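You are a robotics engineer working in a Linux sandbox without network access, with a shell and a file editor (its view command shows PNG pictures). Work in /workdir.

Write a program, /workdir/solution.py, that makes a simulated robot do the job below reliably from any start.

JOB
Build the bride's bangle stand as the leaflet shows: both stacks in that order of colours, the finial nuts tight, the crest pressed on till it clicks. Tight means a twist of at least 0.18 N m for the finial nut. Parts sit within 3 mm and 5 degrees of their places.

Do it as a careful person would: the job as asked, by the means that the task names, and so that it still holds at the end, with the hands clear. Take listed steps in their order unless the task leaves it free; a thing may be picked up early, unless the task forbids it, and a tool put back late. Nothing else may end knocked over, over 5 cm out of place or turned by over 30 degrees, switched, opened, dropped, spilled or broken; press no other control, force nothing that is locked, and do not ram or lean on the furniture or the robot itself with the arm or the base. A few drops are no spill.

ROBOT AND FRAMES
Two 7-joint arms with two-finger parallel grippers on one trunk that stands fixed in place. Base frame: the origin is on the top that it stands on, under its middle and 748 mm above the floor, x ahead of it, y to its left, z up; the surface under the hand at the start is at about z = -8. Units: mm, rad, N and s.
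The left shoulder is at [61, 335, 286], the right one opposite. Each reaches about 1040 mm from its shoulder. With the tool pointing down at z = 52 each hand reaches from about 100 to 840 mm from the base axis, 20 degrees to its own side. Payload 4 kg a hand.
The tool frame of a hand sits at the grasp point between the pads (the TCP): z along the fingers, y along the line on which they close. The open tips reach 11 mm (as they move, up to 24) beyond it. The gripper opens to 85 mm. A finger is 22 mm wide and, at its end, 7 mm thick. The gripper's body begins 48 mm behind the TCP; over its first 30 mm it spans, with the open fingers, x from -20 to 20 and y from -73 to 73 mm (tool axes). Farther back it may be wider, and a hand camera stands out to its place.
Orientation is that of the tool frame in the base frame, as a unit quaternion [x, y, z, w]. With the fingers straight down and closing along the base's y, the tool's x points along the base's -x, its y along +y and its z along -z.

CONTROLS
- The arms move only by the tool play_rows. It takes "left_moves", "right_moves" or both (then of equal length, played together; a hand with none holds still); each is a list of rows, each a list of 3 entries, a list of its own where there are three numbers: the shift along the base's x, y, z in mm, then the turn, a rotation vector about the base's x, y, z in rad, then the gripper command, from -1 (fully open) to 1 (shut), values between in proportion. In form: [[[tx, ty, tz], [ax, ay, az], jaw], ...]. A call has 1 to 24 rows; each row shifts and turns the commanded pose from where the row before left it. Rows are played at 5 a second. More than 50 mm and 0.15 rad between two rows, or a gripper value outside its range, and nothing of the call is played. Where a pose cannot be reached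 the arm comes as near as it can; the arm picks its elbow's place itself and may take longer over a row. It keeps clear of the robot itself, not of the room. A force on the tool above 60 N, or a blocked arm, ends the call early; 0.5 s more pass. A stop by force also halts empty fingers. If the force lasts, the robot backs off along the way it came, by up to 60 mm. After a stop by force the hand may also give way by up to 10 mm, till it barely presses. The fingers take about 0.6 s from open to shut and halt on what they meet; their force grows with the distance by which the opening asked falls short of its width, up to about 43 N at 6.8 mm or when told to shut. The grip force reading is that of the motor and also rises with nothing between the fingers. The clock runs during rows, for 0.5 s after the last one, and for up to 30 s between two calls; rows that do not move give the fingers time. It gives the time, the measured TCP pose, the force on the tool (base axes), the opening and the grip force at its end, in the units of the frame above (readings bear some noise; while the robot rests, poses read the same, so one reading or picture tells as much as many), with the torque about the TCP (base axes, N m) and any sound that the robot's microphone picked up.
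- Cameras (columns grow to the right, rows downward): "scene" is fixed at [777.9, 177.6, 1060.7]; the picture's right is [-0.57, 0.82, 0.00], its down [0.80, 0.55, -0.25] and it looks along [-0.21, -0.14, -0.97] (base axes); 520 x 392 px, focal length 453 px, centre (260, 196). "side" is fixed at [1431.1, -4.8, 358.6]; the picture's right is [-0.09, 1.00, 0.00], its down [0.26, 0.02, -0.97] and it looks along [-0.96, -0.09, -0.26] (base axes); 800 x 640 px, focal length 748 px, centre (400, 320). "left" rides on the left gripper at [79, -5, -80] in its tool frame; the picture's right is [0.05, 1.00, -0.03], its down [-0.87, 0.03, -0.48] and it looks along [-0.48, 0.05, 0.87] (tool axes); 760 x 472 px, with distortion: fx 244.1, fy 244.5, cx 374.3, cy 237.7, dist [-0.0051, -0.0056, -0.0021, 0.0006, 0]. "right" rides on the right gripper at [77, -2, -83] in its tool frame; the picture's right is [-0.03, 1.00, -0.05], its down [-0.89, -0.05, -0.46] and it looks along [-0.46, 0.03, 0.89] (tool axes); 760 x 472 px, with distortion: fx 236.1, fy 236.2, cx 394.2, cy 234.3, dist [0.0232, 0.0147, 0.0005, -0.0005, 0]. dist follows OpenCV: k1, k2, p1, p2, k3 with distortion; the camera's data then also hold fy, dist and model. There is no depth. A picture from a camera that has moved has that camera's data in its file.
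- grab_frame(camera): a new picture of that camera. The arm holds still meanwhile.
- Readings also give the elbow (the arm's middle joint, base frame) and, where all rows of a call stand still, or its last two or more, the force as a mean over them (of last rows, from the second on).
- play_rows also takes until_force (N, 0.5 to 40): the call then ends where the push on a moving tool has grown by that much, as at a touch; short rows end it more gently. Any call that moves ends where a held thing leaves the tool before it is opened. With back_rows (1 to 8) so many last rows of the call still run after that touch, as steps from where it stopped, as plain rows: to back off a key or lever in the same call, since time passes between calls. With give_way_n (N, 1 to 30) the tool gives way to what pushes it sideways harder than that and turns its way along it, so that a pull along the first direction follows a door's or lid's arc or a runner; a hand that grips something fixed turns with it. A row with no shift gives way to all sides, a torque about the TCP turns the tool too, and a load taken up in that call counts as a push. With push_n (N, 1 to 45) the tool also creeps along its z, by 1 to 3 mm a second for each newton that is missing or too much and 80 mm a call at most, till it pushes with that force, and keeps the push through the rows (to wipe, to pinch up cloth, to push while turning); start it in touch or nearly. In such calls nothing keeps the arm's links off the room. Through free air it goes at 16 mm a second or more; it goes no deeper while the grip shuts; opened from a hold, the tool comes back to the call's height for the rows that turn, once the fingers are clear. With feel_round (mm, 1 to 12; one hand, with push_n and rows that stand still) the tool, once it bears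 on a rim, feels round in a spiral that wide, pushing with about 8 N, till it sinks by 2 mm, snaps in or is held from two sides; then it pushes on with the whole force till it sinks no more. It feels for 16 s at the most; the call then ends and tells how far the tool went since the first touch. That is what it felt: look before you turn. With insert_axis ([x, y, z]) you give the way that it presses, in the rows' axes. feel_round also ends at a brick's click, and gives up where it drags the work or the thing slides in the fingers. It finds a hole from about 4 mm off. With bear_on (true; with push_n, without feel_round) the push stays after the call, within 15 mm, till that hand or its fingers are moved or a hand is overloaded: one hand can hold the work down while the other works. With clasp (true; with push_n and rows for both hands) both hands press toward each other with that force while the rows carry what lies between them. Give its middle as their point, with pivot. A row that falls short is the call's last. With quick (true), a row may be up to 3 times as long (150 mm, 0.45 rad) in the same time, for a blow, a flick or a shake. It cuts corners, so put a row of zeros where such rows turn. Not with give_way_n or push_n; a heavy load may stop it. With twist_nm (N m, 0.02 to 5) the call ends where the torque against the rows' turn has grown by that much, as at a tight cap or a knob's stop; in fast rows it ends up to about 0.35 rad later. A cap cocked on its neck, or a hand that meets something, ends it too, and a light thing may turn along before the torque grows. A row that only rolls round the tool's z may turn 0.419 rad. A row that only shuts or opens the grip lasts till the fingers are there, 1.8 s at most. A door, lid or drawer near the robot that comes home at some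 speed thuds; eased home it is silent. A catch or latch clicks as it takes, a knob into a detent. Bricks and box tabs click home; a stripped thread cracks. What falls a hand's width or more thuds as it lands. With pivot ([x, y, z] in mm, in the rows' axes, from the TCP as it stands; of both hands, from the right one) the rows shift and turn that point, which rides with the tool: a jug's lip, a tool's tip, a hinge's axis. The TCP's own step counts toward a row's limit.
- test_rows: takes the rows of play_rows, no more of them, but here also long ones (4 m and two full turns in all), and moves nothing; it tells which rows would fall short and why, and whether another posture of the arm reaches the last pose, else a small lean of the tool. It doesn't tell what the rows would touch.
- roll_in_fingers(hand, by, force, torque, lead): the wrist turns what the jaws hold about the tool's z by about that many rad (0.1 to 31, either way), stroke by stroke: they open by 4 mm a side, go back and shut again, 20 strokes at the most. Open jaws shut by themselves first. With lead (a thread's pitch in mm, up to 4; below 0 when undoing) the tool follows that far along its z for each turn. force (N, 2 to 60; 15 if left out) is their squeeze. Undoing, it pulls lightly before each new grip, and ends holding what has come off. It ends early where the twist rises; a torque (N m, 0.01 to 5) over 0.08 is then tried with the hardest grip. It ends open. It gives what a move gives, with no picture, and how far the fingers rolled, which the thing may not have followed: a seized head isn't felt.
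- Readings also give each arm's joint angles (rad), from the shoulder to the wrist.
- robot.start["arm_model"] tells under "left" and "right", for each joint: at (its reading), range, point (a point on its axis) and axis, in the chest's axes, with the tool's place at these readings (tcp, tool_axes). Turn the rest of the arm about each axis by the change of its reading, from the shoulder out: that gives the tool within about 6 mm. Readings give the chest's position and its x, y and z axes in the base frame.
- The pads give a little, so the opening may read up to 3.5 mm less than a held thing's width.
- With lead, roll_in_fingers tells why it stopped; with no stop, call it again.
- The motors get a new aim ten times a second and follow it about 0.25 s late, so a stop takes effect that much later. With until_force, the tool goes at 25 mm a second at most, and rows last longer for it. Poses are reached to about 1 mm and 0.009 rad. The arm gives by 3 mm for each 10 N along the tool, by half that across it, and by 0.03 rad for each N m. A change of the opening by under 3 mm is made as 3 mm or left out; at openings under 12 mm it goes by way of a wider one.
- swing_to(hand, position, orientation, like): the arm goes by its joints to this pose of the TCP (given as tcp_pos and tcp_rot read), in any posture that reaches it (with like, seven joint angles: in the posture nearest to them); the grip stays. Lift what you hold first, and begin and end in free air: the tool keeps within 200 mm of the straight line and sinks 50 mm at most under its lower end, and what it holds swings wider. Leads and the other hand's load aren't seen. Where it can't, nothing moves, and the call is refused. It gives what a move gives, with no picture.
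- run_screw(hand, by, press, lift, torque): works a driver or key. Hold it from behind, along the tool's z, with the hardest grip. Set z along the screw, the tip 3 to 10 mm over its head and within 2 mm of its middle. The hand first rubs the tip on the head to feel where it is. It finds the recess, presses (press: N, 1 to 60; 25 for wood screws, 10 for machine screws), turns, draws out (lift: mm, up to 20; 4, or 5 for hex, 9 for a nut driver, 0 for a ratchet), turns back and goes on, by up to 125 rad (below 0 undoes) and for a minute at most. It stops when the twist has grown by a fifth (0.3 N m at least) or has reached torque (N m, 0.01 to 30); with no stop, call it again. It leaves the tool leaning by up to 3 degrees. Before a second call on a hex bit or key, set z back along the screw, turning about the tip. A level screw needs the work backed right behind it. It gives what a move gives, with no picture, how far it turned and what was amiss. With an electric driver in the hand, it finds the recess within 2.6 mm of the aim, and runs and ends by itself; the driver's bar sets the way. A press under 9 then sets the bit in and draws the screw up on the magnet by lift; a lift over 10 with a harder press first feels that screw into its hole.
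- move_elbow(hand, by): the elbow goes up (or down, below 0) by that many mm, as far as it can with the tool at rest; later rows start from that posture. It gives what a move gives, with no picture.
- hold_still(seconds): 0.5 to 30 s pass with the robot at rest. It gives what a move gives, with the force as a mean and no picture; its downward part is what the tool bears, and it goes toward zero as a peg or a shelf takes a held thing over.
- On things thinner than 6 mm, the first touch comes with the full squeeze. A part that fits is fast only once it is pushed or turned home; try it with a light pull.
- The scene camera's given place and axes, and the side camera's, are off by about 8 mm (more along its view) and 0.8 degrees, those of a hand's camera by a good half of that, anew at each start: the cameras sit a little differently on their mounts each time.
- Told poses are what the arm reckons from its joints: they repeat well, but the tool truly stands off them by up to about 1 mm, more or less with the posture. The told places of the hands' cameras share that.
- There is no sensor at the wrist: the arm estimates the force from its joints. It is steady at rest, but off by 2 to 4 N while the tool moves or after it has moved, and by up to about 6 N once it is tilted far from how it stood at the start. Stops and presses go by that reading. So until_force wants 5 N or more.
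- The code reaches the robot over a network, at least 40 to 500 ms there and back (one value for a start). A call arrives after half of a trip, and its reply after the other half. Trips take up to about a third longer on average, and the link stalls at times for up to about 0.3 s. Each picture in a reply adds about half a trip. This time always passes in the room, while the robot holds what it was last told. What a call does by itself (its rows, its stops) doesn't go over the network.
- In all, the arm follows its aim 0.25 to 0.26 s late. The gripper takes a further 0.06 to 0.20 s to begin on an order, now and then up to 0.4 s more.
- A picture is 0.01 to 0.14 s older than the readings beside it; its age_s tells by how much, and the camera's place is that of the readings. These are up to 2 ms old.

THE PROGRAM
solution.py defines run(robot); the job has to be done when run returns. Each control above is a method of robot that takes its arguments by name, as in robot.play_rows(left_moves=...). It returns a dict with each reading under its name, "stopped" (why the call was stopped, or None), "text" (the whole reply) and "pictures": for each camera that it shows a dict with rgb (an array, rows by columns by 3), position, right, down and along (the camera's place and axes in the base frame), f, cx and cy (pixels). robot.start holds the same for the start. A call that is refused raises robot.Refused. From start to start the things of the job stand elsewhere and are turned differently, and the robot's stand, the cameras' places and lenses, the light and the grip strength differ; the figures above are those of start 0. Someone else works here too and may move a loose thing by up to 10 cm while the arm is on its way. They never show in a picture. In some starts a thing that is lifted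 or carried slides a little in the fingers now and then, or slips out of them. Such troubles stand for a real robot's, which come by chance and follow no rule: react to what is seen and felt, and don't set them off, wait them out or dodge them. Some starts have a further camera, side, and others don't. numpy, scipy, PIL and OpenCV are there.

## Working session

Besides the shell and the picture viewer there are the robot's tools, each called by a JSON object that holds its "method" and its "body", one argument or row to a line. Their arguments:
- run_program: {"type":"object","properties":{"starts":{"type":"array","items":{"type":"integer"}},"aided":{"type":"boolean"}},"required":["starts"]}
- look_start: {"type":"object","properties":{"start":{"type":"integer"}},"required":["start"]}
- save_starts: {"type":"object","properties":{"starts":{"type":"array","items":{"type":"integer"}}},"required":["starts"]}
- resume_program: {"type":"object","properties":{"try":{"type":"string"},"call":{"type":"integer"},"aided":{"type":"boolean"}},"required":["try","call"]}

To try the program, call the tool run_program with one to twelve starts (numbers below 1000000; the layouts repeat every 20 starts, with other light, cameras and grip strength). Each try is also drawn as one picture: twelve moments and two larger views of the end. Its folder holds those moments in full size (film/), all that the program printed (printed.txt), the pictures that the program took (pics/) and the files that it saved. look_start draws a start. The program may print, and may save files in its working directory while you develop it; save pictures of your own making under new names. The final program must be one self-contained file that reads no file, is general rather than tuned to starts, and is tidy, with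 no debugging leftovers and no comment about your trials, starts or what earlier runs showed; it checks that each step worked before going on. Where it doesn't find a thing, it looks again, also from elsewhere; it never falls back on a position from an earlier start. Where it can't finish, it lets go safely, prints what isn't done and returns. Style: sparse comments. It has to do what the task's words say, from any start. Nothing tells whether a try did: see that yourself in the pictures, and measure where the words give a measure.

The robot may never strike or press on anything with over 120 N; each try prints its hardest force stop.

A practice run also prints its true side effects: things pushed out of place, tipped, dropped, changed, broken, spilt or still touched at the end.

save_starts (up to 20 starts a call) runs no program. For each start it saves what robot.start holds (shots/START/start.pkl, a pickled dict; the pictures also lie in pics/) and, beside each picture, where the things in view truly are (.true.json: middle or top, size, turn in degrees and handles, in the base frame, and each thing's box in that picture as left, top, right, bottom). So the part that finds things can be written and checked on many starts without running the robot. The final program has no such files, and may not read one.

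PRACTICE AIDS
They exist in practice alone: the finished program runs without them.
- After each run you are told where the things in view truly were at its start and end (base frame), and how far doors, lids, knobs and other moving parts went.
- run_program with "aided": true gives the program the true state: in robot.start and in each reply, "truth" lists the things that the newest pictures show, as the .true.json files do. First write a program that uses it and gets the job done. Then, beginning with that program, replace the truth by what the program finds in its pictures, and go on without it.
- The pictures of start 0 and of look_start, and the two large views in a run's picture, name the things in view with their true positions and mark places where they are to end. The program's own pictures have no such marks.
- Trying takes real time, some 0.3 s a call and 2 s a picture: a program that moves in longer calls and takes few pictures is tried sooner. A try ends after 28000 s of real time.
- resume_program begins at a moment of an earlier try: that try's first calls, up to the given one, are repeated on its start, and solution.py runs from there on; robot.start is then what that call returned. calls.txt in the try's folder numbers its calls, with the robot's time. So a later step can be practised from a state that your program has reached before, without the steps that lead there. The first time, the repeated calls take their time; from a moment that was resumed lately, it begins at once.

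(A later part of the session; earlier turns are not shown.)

```bash
cd /workdir && ls && wc -l src/*.py && cat src/j_handling.py
```

```text
bak
build.py
dev.py
drift.py
dry.py
e1.py
e2.py
e3.py
e4.py
e5.py
e6.py
e7.py
e8.py
e9.py
exp
fake.py
job0.py
lg.py
mont.py
ov.py
pics
rep.py
runs
shots
solution.py
src
start0
sub.py
t1.py
t10.py
t11.py
t12.py
t13.py
t14.py
t15.py
t16.py
t17.py
t18.py
t19.py
t2.py
t20.py
t21.py
t3.py
t4.py
t5.py
t6.py
t7.py
t8.py
t9.py
v
views.pkl
   111 src/a_geom.py
    26 src/a_zdev.py
    86 src/b_kin.py
   172 src/c_cam.py
   207 src/d_shape.py
    93 src/d_zparts.py
   149 src/e_fit.py
   657 src/f_scene.py
   332 src/g_arm.py
   182 src/h_cell.py
   193 src/i_grasp.py
   241 src/j_handling.py
   270 src/k_job.py
    17 src/z_main.py
  2736 total
# ---------------------------------------------------------------- handling parts

TOUCH = 7.0
SQUEEZE = 8.0
AWKWARD = 9.0
HOVER = {"roll": 62.0, "ring": 50.0, "bar": 55.0, "nut": 45.0, "crest": 50.0}
LIFT = {"roll": 125.0, "ring": 34.0, "bar": 30.0, "nut": 30.0, "crest": 30.0}
LAID_DOWN = {"roll": LYING, "nut": LYING, "crest": turn(EX, 97)}
LEANING = {"ring": [turn(EX, 25), turn(EX, 55)], "bar": [turn(EX, 55), turn(EY, 62)], "roll": [turn(EX, 65)],
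           "nut": [turn(EX, 115)], "crest": [turn(EX, 70), turn(EX, 125)]}


def cheapest(moves):
    return min(filter(None, moves), key=lambda move: move.cost, default=None)


class Handler:
    """Picks parts up and puts them down."""

    def __init__(self, robot):
        self.cell = Cell(robot)
        self.scene = self.cell.scene
        self.shunned = []
        self.move = None

    def plan(self, thing, seats, views=()):
        return cheapest(plan_move(self.cell, thing, seat, views, self.shunned) for seat in seats)

    def resting_seats(self, thing, turns, **options):
        """Seats on free ground for the thing, turned in each of these ways."""
        scene, seats = self.scene, []
        for R in turns:
            corners = thing.body.edges[:, :3] @ R.T
            for spot in scene.free_spots(thing, norm(corners[:, :2]).max()):
                seats.append(Seat(scene.table, pose(spot - scene.table.p - corners[:, 2].min() * EZ, R), 15.0, **options))
        return seats

    def inspect(self, thing, move):
        """Looks at the thing and its neighbours from close by. Returns it, as it is now, and the views."""
        cell, kind, middle = self.cell, thing.kind, thing.middle
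        if move:
            arm, hover = move.arm, shifted(move.take, HOVER[family(kind)] * EZ)
            cell.use(arm)
            arm.opening = max(move.opening, 60.0)
            views = [cell.look_aside(arm, hover, middle)]
            arm.travel(hover, move.take_posture)
            views.append(arm.look())
        else:
            views = cell.observe(middle, 150, 3)
        self.scene.update(views, middle)
        found = min(self.scene.loose(kind), key=lambda other: norm(other.middle - middle), default=None)
        if found is None or norm(found.middle - middle) > 30:
            raise Trouble(f"the {NAMES[kind]} is not where it was")
        return found, views

    def take(self, move):
        """Looks closely at the move's part and picks it up. Returns the move as it then is."""
        for _ in range(3):
            first = move
            try:
                thing, views = self.inspect(move.thing, move)
            except NoWay:
                self.shunned.append(move.take)
                raise
            move = self.plan(thing, [move.seat], views)
            if not move:
                raise Trouble(f"there is no room to grasp the {NAMES[thing.kind]}")
            if move.arm is first.arm and gap(move.take, first.take)[1] < 45:
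                break
        log("   plan", thing.kind, move.arm.name, "cost", move.cost, "slack", move.opening - move.width, "take", move.take[:3, 3], move.take[:3, 1], angle(move.take[:3, 2], -EZ), "leave", move.leave[:3, 3], angle(move.leave[:3, 2], -EZ), "q", move.take_posture, move.leave_posture) #DEV
        self.shunned.append(move.take)
        self.grip(move)
        self.shunned.pop()
        return move

    def grip(self, move):
        arm, thing, kind = move.arm, move.thing, family(move.thing.kind)
        self.cell.use(arm)
        hover = shifted(move.take, HOVER[kind] * EZ)
        if max(gap(arm.T, hover)) > 6:
            arm.travel(hover, move.take_posture)
        arm.opening = move.opening
        top = apply(thing.T, thing.body.skin)[:, 2].max() - apply(move.take, hand_spheres(move.opening)[:, :3])[:, 2].min()
        arm.move(shifted(move.take, min(top + 8, HOVER[kind]) * EZ), 0.7, step=20, rest=1)
        if self.lower(arm, move.take, 4) > 3:
            raise Trouble(f"the fingers met something beside the {NAMES[thing.kind]}")
        arm.set_jaws(move.width - SQUEEZE)
        log("   grip", thing.kind, move.width, arm.width, arm.reading("grip_force"), (arm.T - move.take)[:3, 3], arm.reading("wrist_force")) #DEV
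        if not max(move.width - 5, 2.6) < arm.width < move.width + 2.5:
            arm.set_jaws(move.opening)
            raise Trouble(f"the fingers did not close on the {NAMES[thing.kind]}")
        self.move = move
        arm.load, arm.hold = thing, inv(arm.T) @ move.take @ move.hold
        arm.hold[1, 3] = move.hold[1, 3]
        arm.rise(LIFT[kind], LIFT[kind] / 4)

    def bring(self, move):
        """Carries the load to just above its seat and lines it up. Returns the tool pose that seats it."""
        arm, seat, scene = move.arm, move.seat, self.scene
        for _ in range(3):
            before = seat.T
            hover = shifted(seat.tool(arm.hold, move.leave), (seat.entry + 8) * EZ)
            arm.travel(shifted(hover, 14 * EZ), move.leave_posture)
            if seat.anchor is scene.table:
                arm.look()
                break
            target = before[:3, 3].copy()
            if seat.anchor is scene.base:
                target[2] = scene.level + scene.size * (BAR_TOP if scene.fitted else 70)
            views = [self.cell.look_aside(arm, hover, target)]
            arm.travel(hover, move.leave_posture)
            views.append(arm.look())
            if seat.anchor is scene.base:
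                self.cell.track_base(views, arm)
            else:
                fit(seat.anchor, views, SHIFT, self.cell.obstacles(), stiffness=(0.02, 0.02, 0.3))
                if not scene.looks_right(seat.anchor, views):
                    scene.mislay(seat.anchor)
                    raise Trouble("the crest's holder is not where it was")
            if gap(seat.T, before)[0] < 10:
                break
        tool = seat.tool(arm.hold, arm.T)
        arm.move(shifted(tool, seat.entry * EZ), 0.5)
        return tool

    def lower(self, arm, tool, step):
        """Goes down to the tool pose till something is touched. Returns the height that is left."""
        arm.line(tool, step=step, until_force=TOUCH)
        log("   lower", (arm.T - tool)[:3, 3], arm.reading("wrist_force"), arm.width) #DEV
        return arm.T[2, 3] - tool[2, 3]

    def feel_for_hole(self, arm):
        reply = arm.play([STILL] * 3, push_n=8, feel_round=4, insert_axis=[0, 0, -1])
        log("   FEEL", [l for l in reply["text"].splitlines() if "went" in l]) #DEV

    def release(self, arm, topples=False):
        """Lets go and rises till the fingers are above the part and what it sits on."""
        thing, arm.load = arm.load, None
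        thing.T = arm.T @ arm.hold
        arm.set_jaws(max(arm.width + 10, 20))
        if topples:
            self.scene.mislay(thing)
            arm.travel(arm.T @ pose(-1.2 * thing.reach * EZ))
        self.withdraw(arm)

    def withdraw(self, arm):
        tips = apply(arm.T, hand_spheres(arm.opening)[:, :3])
        lowest = tips[tips[:, 2].argmin()]
        tops = [apply(thing.T, thing.body.skin)[:, 2].max() for thing in self.scene.of("base", *WANTED)
                if norm((thing.middle - lowest)[:2]) < thing.reach + 40]
        arm.rise(max(max(tops, default=0) + 18 - lowest[2], 20))

    def set_down(self, move):
        """Puts the load on the ground or into its holder."""
        arm = move.arm
        tool = self.bring(move)
        if self.lower(arm, shifted(tool, -3 * EZ), 2) > 8 and move.seat.anchor is not self.scene.table:
            self.feel_for_hole(arm)
        self.release(arm, move.seat.topples)

    def put_aside(self, arm):
        """Puts the load on free ground."""
        thing = arm.load
        for turns, topples in ((UPRIGHT + [LAID_DOWN.get(thing.kind, np.eye(3))], False), (LEANING[family(thing.kind)], True)):
            moves = []
            for seat in self.resting_seats(thing, turns[thing.kind == "crest":], topples=topples):
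                cost, tools, q = landings(arm, seat, arm.hold, arm.width, self.cell.obstacles())
                k = np.argmin(cost + 0.2 * norm((q - arm.q) * JOINT_EFFORT))
                if np.isfinite(cost[k]):
                    moves.append(replace(self.move, cost=cost[k], seat=seat, leave=tools[k], leave_posture=q[k]))
            if moves:
                return self.set_down(cheapest(moves))
        raise NoWay(f"there is no place to put the {NAMES[thing.kind]} down")

    def rearrange(self, thing, seats):
        """A move after which the thing is easier to take to one of the seats: of itself, else of a neighbour."""
        def attitude(thing):
            return LAID_DOWN.get(thing.kind, np.eye(3)) if thing.kind == "crest" or abs(thing.axis[2]) < 0.8 else np.eye(3)

        here, options = thing.T, []
        for rest in self.resting_seats(thing, yaws(60, first=attitude(thing)), pitch=360):
            thing.T = rest.T
            onward = self.plan(thing, seats[:2])
            thing.T = here
            if onward:
                options.append((onward.cost, rest))
        for _, rest in sorted(options, key=lambda option: option[0])[:8]:
            if move := self.plan(thing, [rest]):
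                return move
        for R in LEANING[family(thing.kind)]:
            if move := self.plan(thing, self.resting_seats(thing, [R], topples=True)):
                return move
        neighbours = [other for other in self.scene.loose(*LOOSE) if other is not thing
                      and norm(other.middle - thing.middle) < other.reach + thing.reach + 20]
        return cheapest(self.plan(other, self.resting_seats(other, [attitude(other)])) for other in neighbours)

    def sits(self, thing, seat, strictness=1.0):
        """Looks whether the thing, which is not in the scene, sits in the seat. If so it joins the fitted parts."""
        scene, arm, views = self.scene, self.cell.active, []
        seated = Thing(thing.kind, thing.body, seat.nearest(thing.T))
        arm.opening = max(arm.opening, 60.0)
        for turns in ([arm.T[:3, :3]], None, None):
            views.append(self.cell.look_at(seated.middle, 165, [view.eye for view in views], arm, turns, spread=(38, 60)))
            trial = replace(seated)
            fit(trial, views, FREEDOM.get(thing.kind, ROUND), scene.things, stiffness=0.4)
            log("   sits", trial.quality, trial.middle - seated.middle, gap(trial.T, seated.T)[1]) #DEV
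            in_place = norm(trial.middle - seated.middle) < 3.5 and gap(trial.T, seated.T)[1] < 5
            if scene.looks_right(trial, views, strictness) and in_place:
                thing.T = seated.T
                scene.things.append(thing)
                scene.fitted.append(thing)
                scene.missing = [other for other in scene.missing if other is not thing]
                return True
        return False

    def confirm(self, thing, seat):
        """Makes sure that a part which left the fingers at its seat sits there."""
        cell, scene = self.cell, self.scene
        if thing in scene.things:
            scene.mislay(thing)
        if self.sits(thing, seat):
            return
        known = len(scene.of(thing.kind))
        cell.track_base(cell.observe(scene.base.p + 60 * EZ, 220, 3, spread=(20, 50)), cell.active)
        if self.sits(thing, seat):
            return
        cell.seek_missing()
        if len(scene.of(thing.kind)) > known or not self.sits(thing, seat, 0.5):
            raise Trouble(f"the {NAMES[thing.kind]} does not sit in its place")

    def recover(self):
        """Gets the working hand free and empty after something went wrong."""
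        arm = self.cell.active
        if not arm.load and arm.width > arm.opening + 2:
            arm.set_jaws(arm.width + 10)
        if arm.T[2, 3] < OVERHEAD:
            self.withdraw(arm)
        if arm.load:
            self.put_aside(arm)
```

```bash
cd /workdir && cat src/i_grasp.py
```

```text
# ---------------------------------------------------------------- choosing grasps

FINGER_HALF = 11.0


def pinch(point, closing, up, tilt, depth, width):
    """Tool pose whose pads close on the point, leaning by tilt from up, their lowest corner that deep below it."""
    t = np.radians(tilt)
    aside = np.sign(tilt) * FINGER_HALF * (max(0.0, 1 - abs(tilt) / 45) - np.cos(t))
    tip = pose((aside, 0, FINGER_HALF * abs(np.sin(t)) - depth), turn(EY, tilt) @ DOWN)
    return frame(point, up, np.cross(closing, up)) @ tip @ pose(-tip_reach(max(width - 2, 0)) * EZ)


def rest_frames(thing):
    """The frames of the thing that look alike and are worth trying as its own."""
    if thing.kind in ("crest", "bar"):
        return [thing.T if thing.T[2, 1] > 0 else thing.T @ HALF_TURN]
    z = thing.axis * (-1 if thing.kind != "nut" and thing.axis[2] < 0 else 1)
    T = frame(thing.p, z, np.cross(EZ, z) if abs(z[2]) < 0.95 else EX)
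    return [T, T @ OTHER_END] if thing.kind != "nut" and z[2] < 0.5 else [T]


def grasps(thing, T, s):
    """The widths to grip, each with the ways to do it as (cost, tool pose), for the thing in frame T at size s."""
    x, y, z = T[:3, :3].T
    upright = z[2] > 0.8
    around = circle(36) @ turn(EZ, 5) @ T[:3, :3].T

    def ways(width, points, closings, up, tilts, depths):
        return s * width, [(cost + far + abs(tilt) / 40, pinch(apply(T, s * np.array(point)), closing, up, tilt, s * depth, s * width))
                           for (point, far), closing, tilt, (depth, cost) in itertools.product(points, closings, tilts, depths)]

    if thing.kind in COLOURS:
        low, middle = RING_HEIGHT[thing.kind] / 2, [((0, 0, 0), 0)]
        if upright:
            return [ways(2 * RING_RADIUS, middle, around, z, (0, -14, 14, -28, 28, -45, 45), [(low - 1.8, 0), (low - 6.5, 2)])]
        return [ways(2 * RING_RADIUS, middle, (x, -x), y, span(105, 15), [(10, 0)])]
    if thing.kind == "roll":
        end = [((0, 0, ROLL_LENGTH / 2 - 21), 0)]
        if upright:
            return [ways(2 * ROLL_RADIUS, end, around[::3], z, span(45, 15), [(14, 0)])]
        return [ways(2 * ROLL_RADIUS, end + [((0, 0, 13), 0.5), ((0, 0, 0), 1)], (x, -x), y, span(90, 10), [(16, 0), (11, 1.5), (4, 5)])]
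    if thing.kind == "bar":
        points = [((along, 0, 0), abs(along) / 8) for along in (0, -10, 10, -30, 30)]
        if abs(y[2]) > 0.7:
            return [ways(2 * BAR_HALF[2], points, (z, -z), y, span(30, 15), [(0, 0)])]
        return [ways(2 * BAR_HALF[1], points, (y, -y), z * np.sign(z[2]), span(30, 10) if upright else span(50, 25), [(BAR_HALF[2] - 1, 0)])]
    if thing.kind == "nut":
        belly = [((0, 0, NUT_BELLY), 0)]
        if upright:
            return [ways(2 * NUT_RADIUS, belly, around, z, (0,), [(9, 0), (4, 2)])]
        return [ways(2 * NUT_RADIUS, belly, (x, -x), y, span(70, 10), [(10.8, 0), (8, 1), (5, 2.5), (3, 5)]),
                ways(NUT_HEIGHT - 1, [((0, 0, NUT_HEIGHT / 2), 5)], (z, -z), y, span(30, 15), [(8, 0), (4, 2)])]
    widest = [((0, 0, LEAF_WIDEST), 0)]
    if upright:
        return [ways(2 * LEAF_HALF[1], widest, (y, -y), z, (0,), [(LEAF_WIDEST - COLLAR_HEIGHT - 2, 0)])]
    level = unit(np.cross(EZ, z))
    return [ways(2 * LEAF_HALF[0], widest, (x, -x), y, span(70, 10), [(d, 0.5 * (8 - d)) for d in np.arange(8, 1, -0.75)]),
            ways(2 * COLLAR_RADIUS, [((0, 0, -2.5), 2)], (level, -level), np.cross(z, level), (0,), [(6, 0), (3, 2)])]


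@dataclass
class Seat:
    """Where a part is to go: a pose on an anchor, entered from that height.

    The part may be turned about the vertical by multiples of pitch (0: freely), and may slide the last stretch by itself.
    Where it topples, it is left leaning so that it falls flat.
    """
    anchor: Thing
    local: np.ndarray
    entry: float
    pitch: float = 0.0
    slide: float = 0.0
    wound_up: bool = False
    topples: bool = False

    @property
    def T(self):
        return self.anchor.T @ self.local

    def poses(self):
        return np.array([swung(self.T, R, self.T[:3, 3]) for R in yaws(self.pitch or 15)])

    def nearest(self, now):
        """The seated pose of a part that is turned most like it is now."""
        if self.pitch:
            return min(self.poses(), key=lambda T: gap(T, now)[1])
        return pose(self.T[:3, 3], turn_onto(now[:3, :3] @ self.T[2, :3], EZ) @ now[:3, :3])

    def tool(self, hold, like):
        return self.nearest(like @ hold) @ inv(hold)


@dataclass
class Move:
    """A way to take a part to its seat."""
    cost: float
    arm: Arm
    thing: Thing
    seat: Seat
    width: float
    opening: float
    hold: np.ndarray
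    take: np.ndarray
    take_posture: np.ndarray
    leave: np.ndarray
    leave_posture: np.ndarray


def lean_cost(tools):
    lean = angle(tools[:, :3, 2], -EZ)
    return np.where(lean > 72, np.inf, (lean / 50) ** 2)


def lowest_release(tools, spheres, things, seat):
    """How far above each tool pose the hand has to stop, and the room it has from there up."""
    rises = np.append(np.arange(0, seat.slide + 1, 3), np.arange(seat.slide + 12, seat.entry + 12, 12))
    room = np.minimum.accumulate(room_above(tools, spheres, things, rises)[:, ::-1], 1)[:, ::-1]
    first = np.argmax(room > np.minimum(room[:, rises <= seat.slide].max(1) - 0.3, 3)[:, None], 1) if seat.slide else np.zeros(len(room), int)
    return rises[first], room[np.arange(len(room)), first]


def landings(arm, seat, hold, width, things):
    """Costs, tool poses and postures with which a part so held can be seated."""
    tools = seat.poses() @ inv(hold)
    cost = lean_cost(tools)
    if np.isinf(cost).all():
        return cost, tools, np.zeros((len(tools), 7))
    spheres = np.vstack([hand_spheres(width + 10), hand_spheres(width)])
    early, room = lowest_release(tools, spheres, things, seat)
    aside = room_above(tools, spheres, [t for t in things if norm((t.middle - seat.T[:3, 3])[:2]) > 60 and t.kind not in GROUND],
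                       (early.min(), early.min() + 25, early.min() + 50)).min(1)
    cost += np.where((early > seat.slide) | (room < 0.2), np.inf, (early / 45) ** 3) + (12 - aside) / 6
    strain, q = arm.best_postures(np.stack([shifted(tools, (seat.entry + 15) * EZ), tools], 1), things, 0.02)
    return cost + strain + seat.wound_up * abs(q[:, 6] - 1.2), tools, q


def plan_move(cell, thing, seat, views=(), shunned=()):
    """The best way to take the thing to the seat, or None. Shunned are tool poses that failed."""
    scene, best = cell.scene, None
    others = [other for other in scene.things if other is not thing]
    near = [other for other in others if other.distance(thing.middle[None], 0)[0] < 400]
    ground, solid = ([other for other in near if (other.kind in GROUND) == which] for which in (True, False))
    for T, width, ways in ((T, *grasp) for T in rest_frames(thing) for grasp in grasps(thing, T, scene.size)):
        cost, tools = map(np.array, zip(*ways))
        cost += lean_cost(tools)
        cost[room_above(tools, hand_spheres(max(width - 2, 0)), ground, [0])[:, 0] < 0.1] = np.inf
        for failed in shunned:
            cost += 3.0 * ((norm(tools[:, :3, 3] - failed[:3, 3]) < 20) & (abs(tools[:, :3, 1] @ failed[:3, 1]) > 0.9)
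                           & (angle(tools[:, :3, 2], failed[:3, 2]) < 16))
        cost, tools = cost[np.isfinite(cost)], tools[np.isfinite(cost)]
        if not len(tools):
            continue
        crowding, slacks = [], np.array([15, 9, 5.0])
        for slack in slacks:
            spheres = hand_spheres(width + slack)
            room = room_above(tools, spheres, solid, (0, 8, 20, 40)).min(1)
            room = np.minimum(room, room_above(tools, spheres, ground, [0])[:, 0] * 30)
            room = np.minimum(room, room_above(tools, spheres, [thing], [0])[:, 0] * 8)
            crowding.append(np.where(room > 0.6, 5 / np.maximum(room + 0.6, 1), np.inf) + 12 / slack
                            + unseen_clutter(scene, tools, width + slack, views))
        cost, slack = cost + np.min(crowding, 0), slacks[np.argmin(crowding, 0)]
        keep = np.argsort(cost)[:min(150, np.isfinite(cost).sum())]
        cost, tools, slack = cost[keep], tools[keep], slack[keep]
        for arm in cell.arms if len(keep) else ():
            strain, postures = arm.best_postures(np.stack([shifted(tools, 60 * EZ), tools], 1), others)
            stretch = max(norm(thing.p[:2] - arm.chain.shoulder[:2]) - 620, 0) / 130
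            total, known = cost + strain + stretch + 0.6 * (arm is not cell.active), {}
            for k in np.argsort(total):
                if total[k] >= (best.cost - 0.5 if best else np.inf):
                    break
                hold = inv(tools[k]) @ T
                key = k if seat.pitch else tuple(np.round((seat.T @ inv(hold))[2] * [8, 8, 8, 0.3]))
                if key not in known:
                    known[key] = landings(arm, seat, hold, width, others)
                more, leaves, qs = known[key]
                more = more + 0.2 * norm((qs - postures[k]) * JOINT_EFFORT)
                j = more.argmin()
                if total[k] + more[j] < (best.cost if best else np.inf):
                    best = Move(total[k] + more[j], arm, thing, seat, width, width + slack[k], hold,
                                tools[k], postures[k], leaves[j], qs[j])
    return best


def unseen_clutter(scene, tools, opening, views):
    """A cost for grasps whose finger tips would come down where the views show more than bare ground."""
    if not views or tools[:, 2, 3].min() > scene.level + 60:
        return 0.0
    tips = carried(tools, grid(span(9, 3), np.outer([-1, 1], opening / 2 + np.array([1, 4, 7])).ravel(), [tip_reach(opening)]))
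    tips[..., 2] = scene.level + 6
    return 4 * scene.clutter(tips, views).mean(1)
```

```bash
cd /workdir && cat src/g_arm.py src/h_cell.py
```

```text
# ---------------------------------------------------------------- arms

LINK_RADII = np.array([68.0] * 3 + [55.0] * 10)
JOINT_EFFORT = np.array([1.0, 1.0, 1.0, 1.0, 0.7, 0.7, 0.45])
STILL = (np.zeros(3), np.zeros(3))


def upper_hull(xs, ys):
    hull = []
    for x, y in zip(xs, ys):
        while len(hull) > 1 and np.interp(hull[-1][0], (hull[-2][0], x), (hull[-2][1], y)) > hull[-1][1] - 1:
            hull.pop()
        hull.append((x, y))
    return hull


class Arm:
    """One arm with its gripper and camera."""

    def __init__(self, cell, name):
        self.cell, self.name = cell, name
        start = cell.robot.start
        chest = pose(start["chest position"], np.transpose(start["chest axes"]))
        self.chain = Chain(start["arm_model"][name], chest)
        self.side = np.sign(self.chain.shoulder[1])
        self.camera = inv(self.T) @ View(start["pictures"][name]).told
        self.mount, self.cast = np.eye(4), 0.0
        self.opening = 85.0
        self.load, self.hold = None, None

    def reading(self, what):
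        return np.array(self.cell.state[f"{self.name}_{what}"], float)

    @property
    def T(self):
        return pose(self.reading("tcp_pos"), Rotation.from_quat(self.reading("tcp_rot")).as_matrix())

    @property
    def q(self):
        return self.reading("joint angles")

    @property
    def width(self):
        return float(self.reading("width"))

    @property
    def eye(self):
        """The camera's place in tool axes."""
        return (self.camera @ self.mount)[:3, 3]

    @property
    def other(self):
        return next(arm for arm in self.cell.arms if arm is not self)

    def spheres(self):
        spheres = hand_spheres(self.width)
        if self.load:
            spheres = np.vstack([spheres, np.insert(apply(self.hold, self.load.body.skin), 3, 2.0, 1)])
        return spheres

    def links(self, q):
        points = self.chain.forward(q)[0]
        return np.concatenate([np.linspace(points[:, 1], points[:, 3], 9, axis=1)[:, 1:],
                               np.linspace(points[:, 3], points[:, 5], 6, axis=1)[:, 1:]], 1)

    def room(self, centres, radii, things, cap=30.0):
        """Clearance of sets of spheres. The other arm counts once it is parked, as it will be before this one moves."""
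        room, other = clearance(centres, radii, things, cap), self.other
        if other is self.cell.active:
            return room
        theirs = np.vstack([other.links(other.q[None])[0], apply(other.T, np.outer([-20, -100, -170, -240], EZ))])
        apart = norm(centres[:, :, None] - theirs) - radii[:, None] - np.append(LINK_RADII, [85, 110, 90, 55])
        return np.minimum(room, apart.min((1, 2)) - 10)

    def link_room(self, q, things, cap=30.0):
        large = [thing for thing in things if thing.kind in ("leaflet", "robot", "table", "base", "roll")
                 and norm((thing.p - self.chain.shoulder)[:2]) > 10]
        links = self.links(q)
        by_shoulder = clearance(links[:, :3], LINK_RADII[:3], self.cell.scene.of("leaflet"), cap)
        return np.minimum(by_shoulder, self.room(links[:, 3:], LINK_RADII[3:], large, cap))

    def hand_room(self, q, things):
        spheres = self.spheres()
        return self.room(carried(self.chain.forward(q)[2], spheres[:, :3]), spheres[:, 3], things)

    def passable(self, qs, things, least):
        """Whether the hand keeps that much room through the postures, and links and joints keep theirs."""
        links, margin = self.link_room(qs, things), self.chain.margin(qs)
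        return (margin.min() > min(margin[0] - 0.01, 0.06) and links.min() > min(links[0] - 2, 12)
                and self.hand_room(qs, things).min() > least)

    def best_postures(self, paths, things, travel=0.25, like=None):
        """For each path of tool poses, the cost (inf: out of reach) and the best posture at its first pose."""
        n, steps = paths.shape[:2]
        q = self.chain.postures(paths.reshape(-1, 4, 4)).reshape(n, steps, -1, 7)
        cost = self.chain.strain(q).max(1) + travel * norm((q[:, 0] - (self.q if like is None else like)) * JOINT_EFFORT)
        cost[self.chain.margin(q).min(1) < 0.09] = np.inf
        cost[abs(q - q[:, :1]).max((1, 3)) > 2.2] = np.inf
        cost[abs(q[..., 0]).max(1) > 2.6] = np.inf
        pending = np.arange(n)
        while len(pending):
            choice = cost[pending].argmin(1)
            alive = np.isfinite(cost[pending, choice])
            pending, choice = pending[alive], choice[alive]
            if len(pending):
                blocked = self.link_room(q[pending, :, choice].reshape(-1, 7), things).reshape(-1, steps).min(1) < 15
                pending = pending[blocked]
                cost[pending, choice[blocked]] = np.inf
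        return cost.min(1), q[np.arange(n), 0, cost.argmin(1)]

    def rows(self, steps):
        jaw = 1 - self.opening / 42.5
        return {f"{self.name}_moves": [[shift.tolist(), spin.tolist(), jaw] for shift, spin in steps]}

    def play(self, steps, **options):
        for first in range(0, len(steps), 24):
            reply = self.cell.call("play_rows", **self.rows(steps[first:first + 24]), **options)
            if reply["stopped"]:
                break
        return reply

    def line(self, T, step=40.0, spin=0.14, rest=0, **options):
        """Moves the tool straight to T."""
        here = self.T
        shift, w = T[:3, 3] - here[:3, 3], rotvec(T[:3, :3] @ here[:3, :3].T)
        n = int(max(norm(shift) / step, norm(w) / spin)) + 1
        return self.play([(shift / n, w / n)] * n + [STILL] * rest, **options)

    def move(self, T, within=3.0, **options):
        """Moves the tool straight to T and takes out what the joints' friction leaves."""
        reply = self.line(T, **options)
        for _ in range(4):
            if reply["stopped"] or norm((self.T - T)[:3, 3] * [1, 1, 0.4]) < within:
                break
            reply = self.line(T, step=15)
        self.check(reply, T)

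    def rise(self, by, step=18.0):
        self.move(shifted(self.T, by * EZ), step=step)

    def set_jaws(self, opening):
        self.opening = float(np.clip(opening, 0, 85))
        return self.play([STILL])

    def route(self, T, q, things):
        """A clear way to posture q at T: (pose to rise to, postures to swing through), or None."""
        here, now = self.T, self.q
        q = self.chain.settle(q[None], T)[0]

        def raised(T, q):
            levels, floor = [(T, q)], min(self.hand_room(q[None], things)[0], 8) - 2
            inward = unit(np.append(T[:2, 3] - self.chain.shoulder[:2], 0)) * (1 if q[3] > 1.8 else -1)
            for rise in (40, 90, 150, 220, 300):
                for drift in (0.0, 0.3):
                    up = shifted(T, rise * (EZ + drift * inward))
                    way = np.array([blend(T, up, t) for t in np.linspace(0, 1, 9)])
                    qs = self.chain.settle(np.tile(q, (9, 1)), way)
                    if up[2, 3] < 470 and gap(self.chain.forward(qs)[2][-1], up)[0] < 1 and self.passable(qs, things, floor):
                        levels.append((up, qs[-1]))
                        break
            return levels

        def clear(a, b):
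            qs = np.linspace(a, b, int(abs((b - a) * JOINT_EFFORT).max() / 0.035) + 3)
            tcp = self.chain.forward(qs)[2][:, :3, 3]
            astray = norm(tcp[:, None] - np.linspace(tcp[0], tcp[-1], 20)).min(1).max()
            if astray > 185 or tcp[:, 2].min() < tcp[[0, -1], 2].min() - 40:
                return False
            return self.passable(qs, things, np.clip(self.hand_room(qs[[0, -1]], things).min() - 2, 12, 22))

        pairs = sorted(itertools.product(raised(here, now), raised(T, q)), key=lambda p: p[0][0][2, 3] + p[1][0][2, 3])
        for (up, a), (_, b) in pairs:
            if clear(a, b):
                return up, [b]
        for (up, a), (_, b) in pairs[::-1][:6]:
            for via in self.waypoints((a + b) / 2):
                if clear(a, via) and clear(via, b):
                    return up, [via, b]
        return None

    def waypoints(self, like):
        spots = [pose((x, self.side * y, 400), turn(EZ, yaw) @ DOWN)
                 for x, y in ((480, 200), (380, 450), (420, 0)) for yaw in range(0, 360, 60)]
        q = self.chain.postures(np.array(spots), (0,)).reshape(-1, 7)
        q = q[self.chain.margin(q) > 0.1]
        return q[np.argsort(norm(q - like))[:8]]

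    def glide(self, T, q, things):
        """Rows along a straight, low and clear way to T that needs no change of posture, or None."""
        spheres, here, now = self.spheres(), self.T, self.q
        if abs(q - now)[:6].max() > 1.5:
            return None
        turns = self.chain.forward(np.linspace(now, q, 12))[2][:, :3, :3]
        spin = np.degrees(rotvec(turns[1:] @ turns[:-1].swapaxes(1, 2))[:, 2].sum())
        unspun = pose(T[:3, 3], turn(EZ, -spin) @ T[:3, :3])

        def at(t, z):
            between = blend(here, unspun, t)
            return pose((*between[:2, 3], z), turn(EZ, spin * t) @ between[:3, :3])

        ts = np.linspace(0, 1, int(norm((T - here)[:2, 3]) / 20 + gap(here, unspun)[1] / 5 + abs(spin) / 14) + 3)
        direct = np.interp(ts, (0, 1), (here[2, 3], T[2, 3]))
        centres = carried(np.array([at(t, 0) for t in ts]), spheres[:, :3])
        ends = clearance(centres[[0, -1]] + direct[[0, -1], None, None] * EZ, spheres[:, 3], things)
        margin = min(ends.min() - 1, 22) if len(ts) < 10 else 22
        need, blocked = direct.copy(), np.arange(len(ts))
        while len(blocked) and need.max() < 480:
            blocked = blocked[clearance(centres[blocked] + need[blocked, None, None] * EZ, spheres[:, 3], things) < margin]
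            need[blocked] += 12
        corners = [(0.0, direct[0])] + upper_hull(ts, need) + [(1.0, direct[-1])]
        way = [corners[0]]
        for a, b in zip(corners, corners[1:]):
            degrees = (b[0] - a[0]) * (abs(spin) + gap(here, unspun)[1])
            way += list(np.linspace(a, b, int(max(gap(at(*a), at(*b))[0] / 45, degrees / 8.4)) + 2)[1:]) * (a != b)
            way += [b] * int(b[0] in (0, 1) and b not in (corners[0], corners[-1]))
        poses = np.array([at(*point) for point in way])
        qs = self.chain.follow(now, poses)
        if (len(blocked) or norm((self.chain.forward(qs)[2] - poses)[:, :3, 3]).max() > 1 or abs(qs[-1] - q).max() > 1.1
                or abs(np.diff(qs, axis=0)).max(initial=0) > 0.5 or not self.passable(qs, things, min(ends.min() - 2, 14))):
            return None
        return [(b[:3, 3] - a[:3, 3], rotvec(b[:3, :3] @ a[:3, :3].T)) for a, b in zip(poses, poses[1:])] or [STILL]

    def travel(self, T, q=None):
        """Takes the tool to T by a way that is clear of everything known."""
        things = self.cell.obstacles()
        if q is None:
            cost, (q,) = self.best_postures(T[None, None], things, 0.6)
            if np.isinf(cost[0]):
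                raise NoWay(f"the {self.name} arm does not reach its goal")
        steps = self.glide(T, q, things)
        if steps and (len(steps) < 4 or "fall short" not in self.cell.robot.test_rows(**self.rows(steps[:24]))["text"]):
            reply = self.play(steps)
            log("   glide", len(steps), "dq", self.q - q, "miss", np.array(gap(self.T, T))) #DEV
            both = np.array([q, self.q])
            at_ease = np.diff(self.chain.strain(both)) < 0.7 and np.diff(self.link_room(both, things, 90.0)) > -8
            if reply["stopped"] or (max(gap(self.T, T)) < 4 and at_ease):
                self.check(reply, T)
                return
        route = self.route(T, q, things)
        if route is None:
            raise NoWay(f"no clear way for the {self.name} arm")
        up, postures = route
        if gap(up, self.T)[0] > 1:
            self.move(up)
        for posture in postures:
            goal = self.chain.forward(posture[None])[2][0]
            self.check(self.cell.call("swing_to", hand=self.name, position=goal[:3, 3].tolist(), like=posture.tolist(),
                                      orientation=Rotation.from_matrix(goal[:3, :3]).as_quat().tolist()), goal)
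            log("   swing dq", self.q - posture) #DEV
        if gap(self.T, T)[0] > 3:
            self.move(T)

    def sights(self, step):
        """Lines of sight, in tool axes, that pass the fingers and the load."""
        view = View(self.cell.robot.start["pictures"][self.name])
        view.remount(inv(view.told) @ self.camera @ self.mount)
        view.hide(np.eye(4), self.opening)
        if self.load:
            view.cover(self.load.body, self.hold)
        rays = unit(grid(span(0.7, step), np.arange(-0.68, 0.2, 0.9 * step), [1])) @ view.T[:3, :3].T
        free = view.sample(view.project(view.eye + rays)[:, None] + 36 * circle(10)[:, :2])[1].all(1)
        return rays[free]

    def vantages(self, target, distance, eyes=(), toward=EZ, spread=(0, 32), turns=None):
        """Tool poses from which the camera sees the target: costs, poses and postures, best first.

        Its line of sight should differ from those of the eyes, and stand off `toward` by an angle within spread.
        """
        here, things = self.T, self.cell.obstacles()
        turns = turns or [here[:3, :3]] + [R for tilt in (-22, 0, 22, 45) for R in yaws(24, first=turn(EY, tilt) @ DOWN)]
        sights = self.sights(0.17 if len(turns) < 4 else 0.34)
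        R, sight, far = map(np.array, zip(*itertools.product(turns, sights, (1.0, 1.25, 1.6, 2.1))))
        back = -(R @ sight[..., None])[..., 0]
        poses = np.tile(np.eye(4), (len(R), 1, 1))
        poses[:, :3, :3], poses[:, :3, 3] = R, target + distance * far[:, None] * back - R @ self.eye
        slant = angle(back, toward)
        cost = 3 * (far - 1) + abs(slant - np.clip(slant, *spread)) / 8 + (1 + R[:, 2, 2]) * 2
        for eye in eyes:
            cost += 5 * np.maximum(1 - angle(back, eye - target) / 30, 0)
        effort = norm(poses[:, :3, 3] - here[:3, 3]) / 500 + 0.3 * norm(rotvec(R @ here[:3, :3].T))
        spheres, screens = self.spheres(), [t for t in self.cell.scene.screens() if t is not self.load and t.distance(target[None])[0] > 6]
        found = []
        for some in np.array_split(np.argsort(cost + effort), len(R) // 150 + 1):
            some = some[clearance(carried(poses[some], spheres[:, :3]), spheres[:, 3], things) > 20]
            lines = target + (distance * far[some, None] * back[some])[:, None] * np.linspace(0.1, 1, 14)[:, None]
            some = some[clearance(lines, 0.0, screens) > 0] if len(some) else some
            if len(some):
                strain, q = self.best_postures(poses[some, None], things, 0.6)
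                found += [option for option in zip(cost[some] + strain, poses[some], q) if np.isfinite(option[0])]
            if len(found) > 60:
                break
        return sorted(found, key=lambda option: option[0])

    def check(self, reply, T):
        distance, degrees = gap(self.T, T)
        if reply["stopped"]:
            raise Trouble(f"the {self.name} arm was stopped: {reply['stopped']}")
        if distance > 8 or degrees > 4:
            raise NoWay(f"the {self.name} arm fell short")

    def look(self):
        """A new view; it also tells how the load sits in the fingers."""
        picture = self.cell.robot.grab_frame(camera=self.name)["pictures"][self.name]
        view = View(picture, self.mount, self.cast)
        view.hide(self.T, self.width)
        if self.load:
            self.measure_hold(view)
            view.cover(self.load.body, self.load.T)
        keep_view(self, picture, view) #DEV
        return view

    def measure_hold(self, view):
        tool, load = self.T, self.load
        pad = apply(tool, (tip_reach(self.width) - 7) * EZ)
        steady, slid = (Thing(load.kind, load.body, tool @ self.hold) for _ in range(2))
        turns = [turn(tool[:3, 1], a) for a in span(24, 3)]
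        shifts = grid(span(9, 0.75), span(0.75, 0.75), span(9, 1.5)) @ tool[:3, :3].T
        search(slid, [view], turns, shifts, pivot=pad, doubt=0.008)
        for trial in steady, slid:
            axes = trial.T[:3, :3].T @ tool[:3, :3]
            lever = -apply(inv(trial.T), pad)
            freedom = [[*a, 0, 0, 0, 0] for a in axes.T] + [[*np.cross(a, lever) / 25, *a, 0] for a in axes.T]
            stiffness = (1.5, 0.3, 1.5, 6, 0.5, 6) if trial is steady else (0.3, 0.3, 0.3, 6, 0.2, 6)
            fit(trial, [view], np.array(freedom), reaches=(4, 3, 2, 1.5), stiffness=stiffness)
        best = slid if slid.quality > steady.quality + 0.07 else steady
        log("   hold", load.kind, *[x for t in (steady, slid) for x in (t.quality, (t.middle - Thing("", load.body, tool @ self.hold).middle) @ tool[:3, :3], np.degrees(rotvec((inv(tool) @ t.T @ inv(self.hold))[:3, :3])))], "SLID" * (best is slid)) #DEV
        load.quality = best.quality
        if best.quality > 0.8 * LEAST_QUALITY[family(load.kind)]:
            self.hold = inv(tool) @ best.T
        load.T = tool @ self.hold


# ---------------------------------------------------------------- both arms and what they see

OVERHEAD = 330.0
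SURVEY = [(450, 130, 0, 0), (620, 170, 25, -20), (530, 380, 70, 22), (420, 320, 105, -22), (360, 450, 150, -12),
          (360, 170, 190, -12), (450, 230, 235, 0), (580, 40, 225, 22)]


class Cell:
    """The robot and its picture of the table."""

    def __init__(self, robot):
        self.robot, self.state = robot, dict(robot.start)
        self.arms = [Arm(self, name) for name in HANDS]
        self.scene = Scene([arm.chain.shoulder for arm in self.arms])
        self.active = None
        self.sounds = ""
        self.overviews = 0

    def call(self, control, **arguments):
        try:
            reply = getattr(self.robot, control)(**arguments)
        except self.robot.Refused as refusal:
            raise NoWay(f"{control} was refused: {refusal}") from None
        self.state.update(reply)
        self.sounds += " ".join(line for line in reply["text"].splitlines() if line.startswith("heard"))
        if reply["stopped"]: log("   STOP", control, reply["stopped"][:130]) #DEV
        if "heard" in reply["text"]: log("   HEARD", reply.get("heard")) #DEV
        for arm in self.arms:
            if arm.load and arm.width < arm.opening + 2.5:
                lost, arm.load = arm.load, None
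                lost.T = arm.T @ arm.hold
                self.scene.mislay(lost)
                raise Slipped(f"the {NAMES[lost.kind]} slipped out of the fingers")
        return reply

    def heard(self, *sounds):
        return any(sound in self.sounds for sound in sounds)

    def obstacles(self):
        things = [thing for thing in self.scene.things if all(thing is not arm.load for arm in self.arms)]
        return things if self.scene.base else things + [Thing("table", self.scene.table.body, pose(275 * EZ))]

    def park(self, arm):
        spots = [(x, arm.side * y, 390) for x, y in ((380, 540), (300, 620))]
        poses = np.array([pose(spot, R) for spot in spots for R in yaws(20, first=DOWN)])
        cost, q = arm.best_postures(poses[:, None], self.obstacles())
        arm.travel(poses[cost.argmin()], q[cost.argmin()])

    def use(self, arm):
        """Gives the table to this arm."""
        if self.active is arm.other:
            self.park(arm.other)
        self.active = arm

    def look_at(self, target, distance, eyes=(), arm=None, turns=None, **options):
        """One more view of the target, by the given arm or by the one that suits, if possible with these turns of its tool."""
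        arms = [arm] if arm else sorted(self.arms, key=lambda arm: arm is not self.active)
        choices = []
        for rank, viewer in enumerate(arms):
            if not choices or choices[0][0] > 3.5:
                choices += [(cost + 1.5 * rank, T, q, viewer)
                            for cost, T, q in viewer.vantages(target, distance, eyes, turns=turns, **options)]
        for _, T, q, viewer in sorted(choices, key=lambda choice: choice[0])[:20:4]:
            with contextlib.suppress(NoWay):
                self.use(viewer)
                viewer.travel(T, q)
                return viewer.look()
            log("   no way to a vantage") #DEV
        if turns:
            return self.look_at(target, distance, eyes, arm, **options)
        raise NoWay("there is no place to look from")

    def look_aside(self, arm, tool, target):
        """A view that pairs well with the one from the tool pose."""
        eye = apply(tool, arm.eye)
        return self.look_at(target, norm(eye - target), [eye], arm, [tool[:3, :3]], spread=(0, 52))

    def observe(self, target, distance, count, **options):
        views = []
        for _ in range(count):
            views.append(self.look_at(target, distance, [view.eye for view in views], **options))
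        return views

    def overview(self, arm):
        """Views of the arm's half of the table from high up, from other places each time."""
        self.use(arm)
        views, again = [], self.overviews // 2
        self.overviews += 1
        aside = turn(EZ, 137 * again) @ EX * 40 * (again > 0)
        for x, y, yaw, tilt in SURVEY:
            with contextlib.suppress(NoWay):
                arm.travel(pose(aside + (x, arm.side * y, OVERHEAD), turn(EZ, arm.side * yaw) @ turn(EY, tilt) @ DOWN))
                views.append(arm.look())
        return views

    def survey(self):
        """Finds the cameras' places and everything on the table. Returns the views."""
        scene, views, points = self.scene, {}, []
        for arm in self.arms:
            arm.line(pose((*arm.T[:2, 3], OVERHEAD), arm.T[:3, :3]))
        self.active = self.arms[1]
        for arm in self.arms:
            views[arm] = self.overview(arm)
            arm.mount, seen = calibrate(views[arm], arm.mount)
            log("mount", arm.name, *calibrate.info[:3]) #DEV
            points.append(seen)
        high = sum(views.values(), [])
        scene.find_leaflet(high, np.vstack(points))
        felt = scene.felt_spots(high)
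        for arm in self.arms:
            arm.cast = colour_cast(views[arm], felt)
            for view in views[arm]:
                view.cast = arm.cast
        scene.scan(high, ["roll"])
        scene.base = scene.locate_base(high)
        scene.things.append(scene.base)
        scene.measure_base(scene.views_of(scene.base, high, 8))
        scene.find_trays(Plan(high, scene.level + TRAY_HEIGHT, *AREA, 2.0, scene.screens()))
        for arm in self.arms[::-1]:
            spots = [apply(tray.T, 0.5 * corner) for tray in scene.of("tray") if (tray.p - scene.base.p)[1] * arm.side > 0
                     for corner in tray.body.solids[0].rims[0]]
            for spot in spots + [scene.base.p + 20 * EZ]:
                view = self.look_at(spot, 235, spread=(0, 20))
                views[self.active].append(view)
            self.use(self.arms[0])
        for arm in self.arms:
            arm.mount = calibrate(views[arm], arm.mount)[0]
            log("mount", arm.name, *calibrate.info[:3]) #DEV
        views = sum(views.values(), [])
        scene.measure_base(scene.views_of(scene.base, views, 8))
        scene.scan(views, WANTED)
        scene.bar_rests = (scene.of("bar") + [scene.base])[0].p.copy()
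        return views

    def read_leaflet(self, views):
        """The bangles' colours from the bottom up."""
        icons = []
        for place in self.scene.icon_places():
            fresh = []
            while not (hue := self.scene.read_icon(place, views + fresh)):
                if len(fresh) == 3:
                    raise Trouble("the leaflet cannot be read")
                fresh.append(self.look_at(place, 220, [view.eye for view in fresh], toward=self.scene.leaflet.axis))
            icons.append(hue)
            views = views + fresh
        unlike = norm(np.array(icons)[:, None] - [ICON_HUES[colour] for colour in PAIRS]) ** 2
        return [PAIRS[k] for k in linear_sum_assignment(unlike)[1]]

    def track_base(self, views, arm):
        """Brings the base's place up to date, looking from farther off if it has been moved."""
        scene = self.scene
        if not scene.follow_base(views):
            middle = scene.base.p
            views = self.observe(middle + 20 * EZ, 300, 3, arm=arm, turns=[arm.T[:3, :3]], spread=(0, 45))
            if not scene.follow_base(views, scene.locate_base(views, middle[:2] - 260, middle[:2] + 260)):
                raise Trouble("the stand's base is not in sight")

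    def seek_missing(self):
        """Looks round the places where things went missing."""
        scene = self.scene
        while scene.missing:
            lost = scene.missing.pop()
            if len(scene.of(family(lost.kind))) < WANTED[family(lost.kind)]:
                middle = np.append(lost.middle[:2], scene.level + 10)
                left = scene.recover([lost], self.observe(middle, 240, 4), middle, 260)
                log("   sought", lost.kind, middle, "not found" if left else "found") #DEV

    def seek(self, kind):
        """Searches the whole table for a loose thing of the kind."""
        scene, views = self.scene, []
        for step in (lambda: [self.look_at(spot, 230, spread=(0, 20)) for spot in scene.patrol()],
                     lambda: [view for arm in self.arms for view in self.overview(arm)]):
            if not scene.loose(kind):
                log("   wide search", kind) #DEV
                views += step()
                doubtful = scene.loose(family(kind))
                scene.things = [thing for thing in scene.things if thing not in doubtful]
                scene.scan(views, [family(kind)], hints=doubtful)
        if not scene.loose(kind):
            raise Trouble(f"no loose {NAMES[kind]} is in sight")
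```

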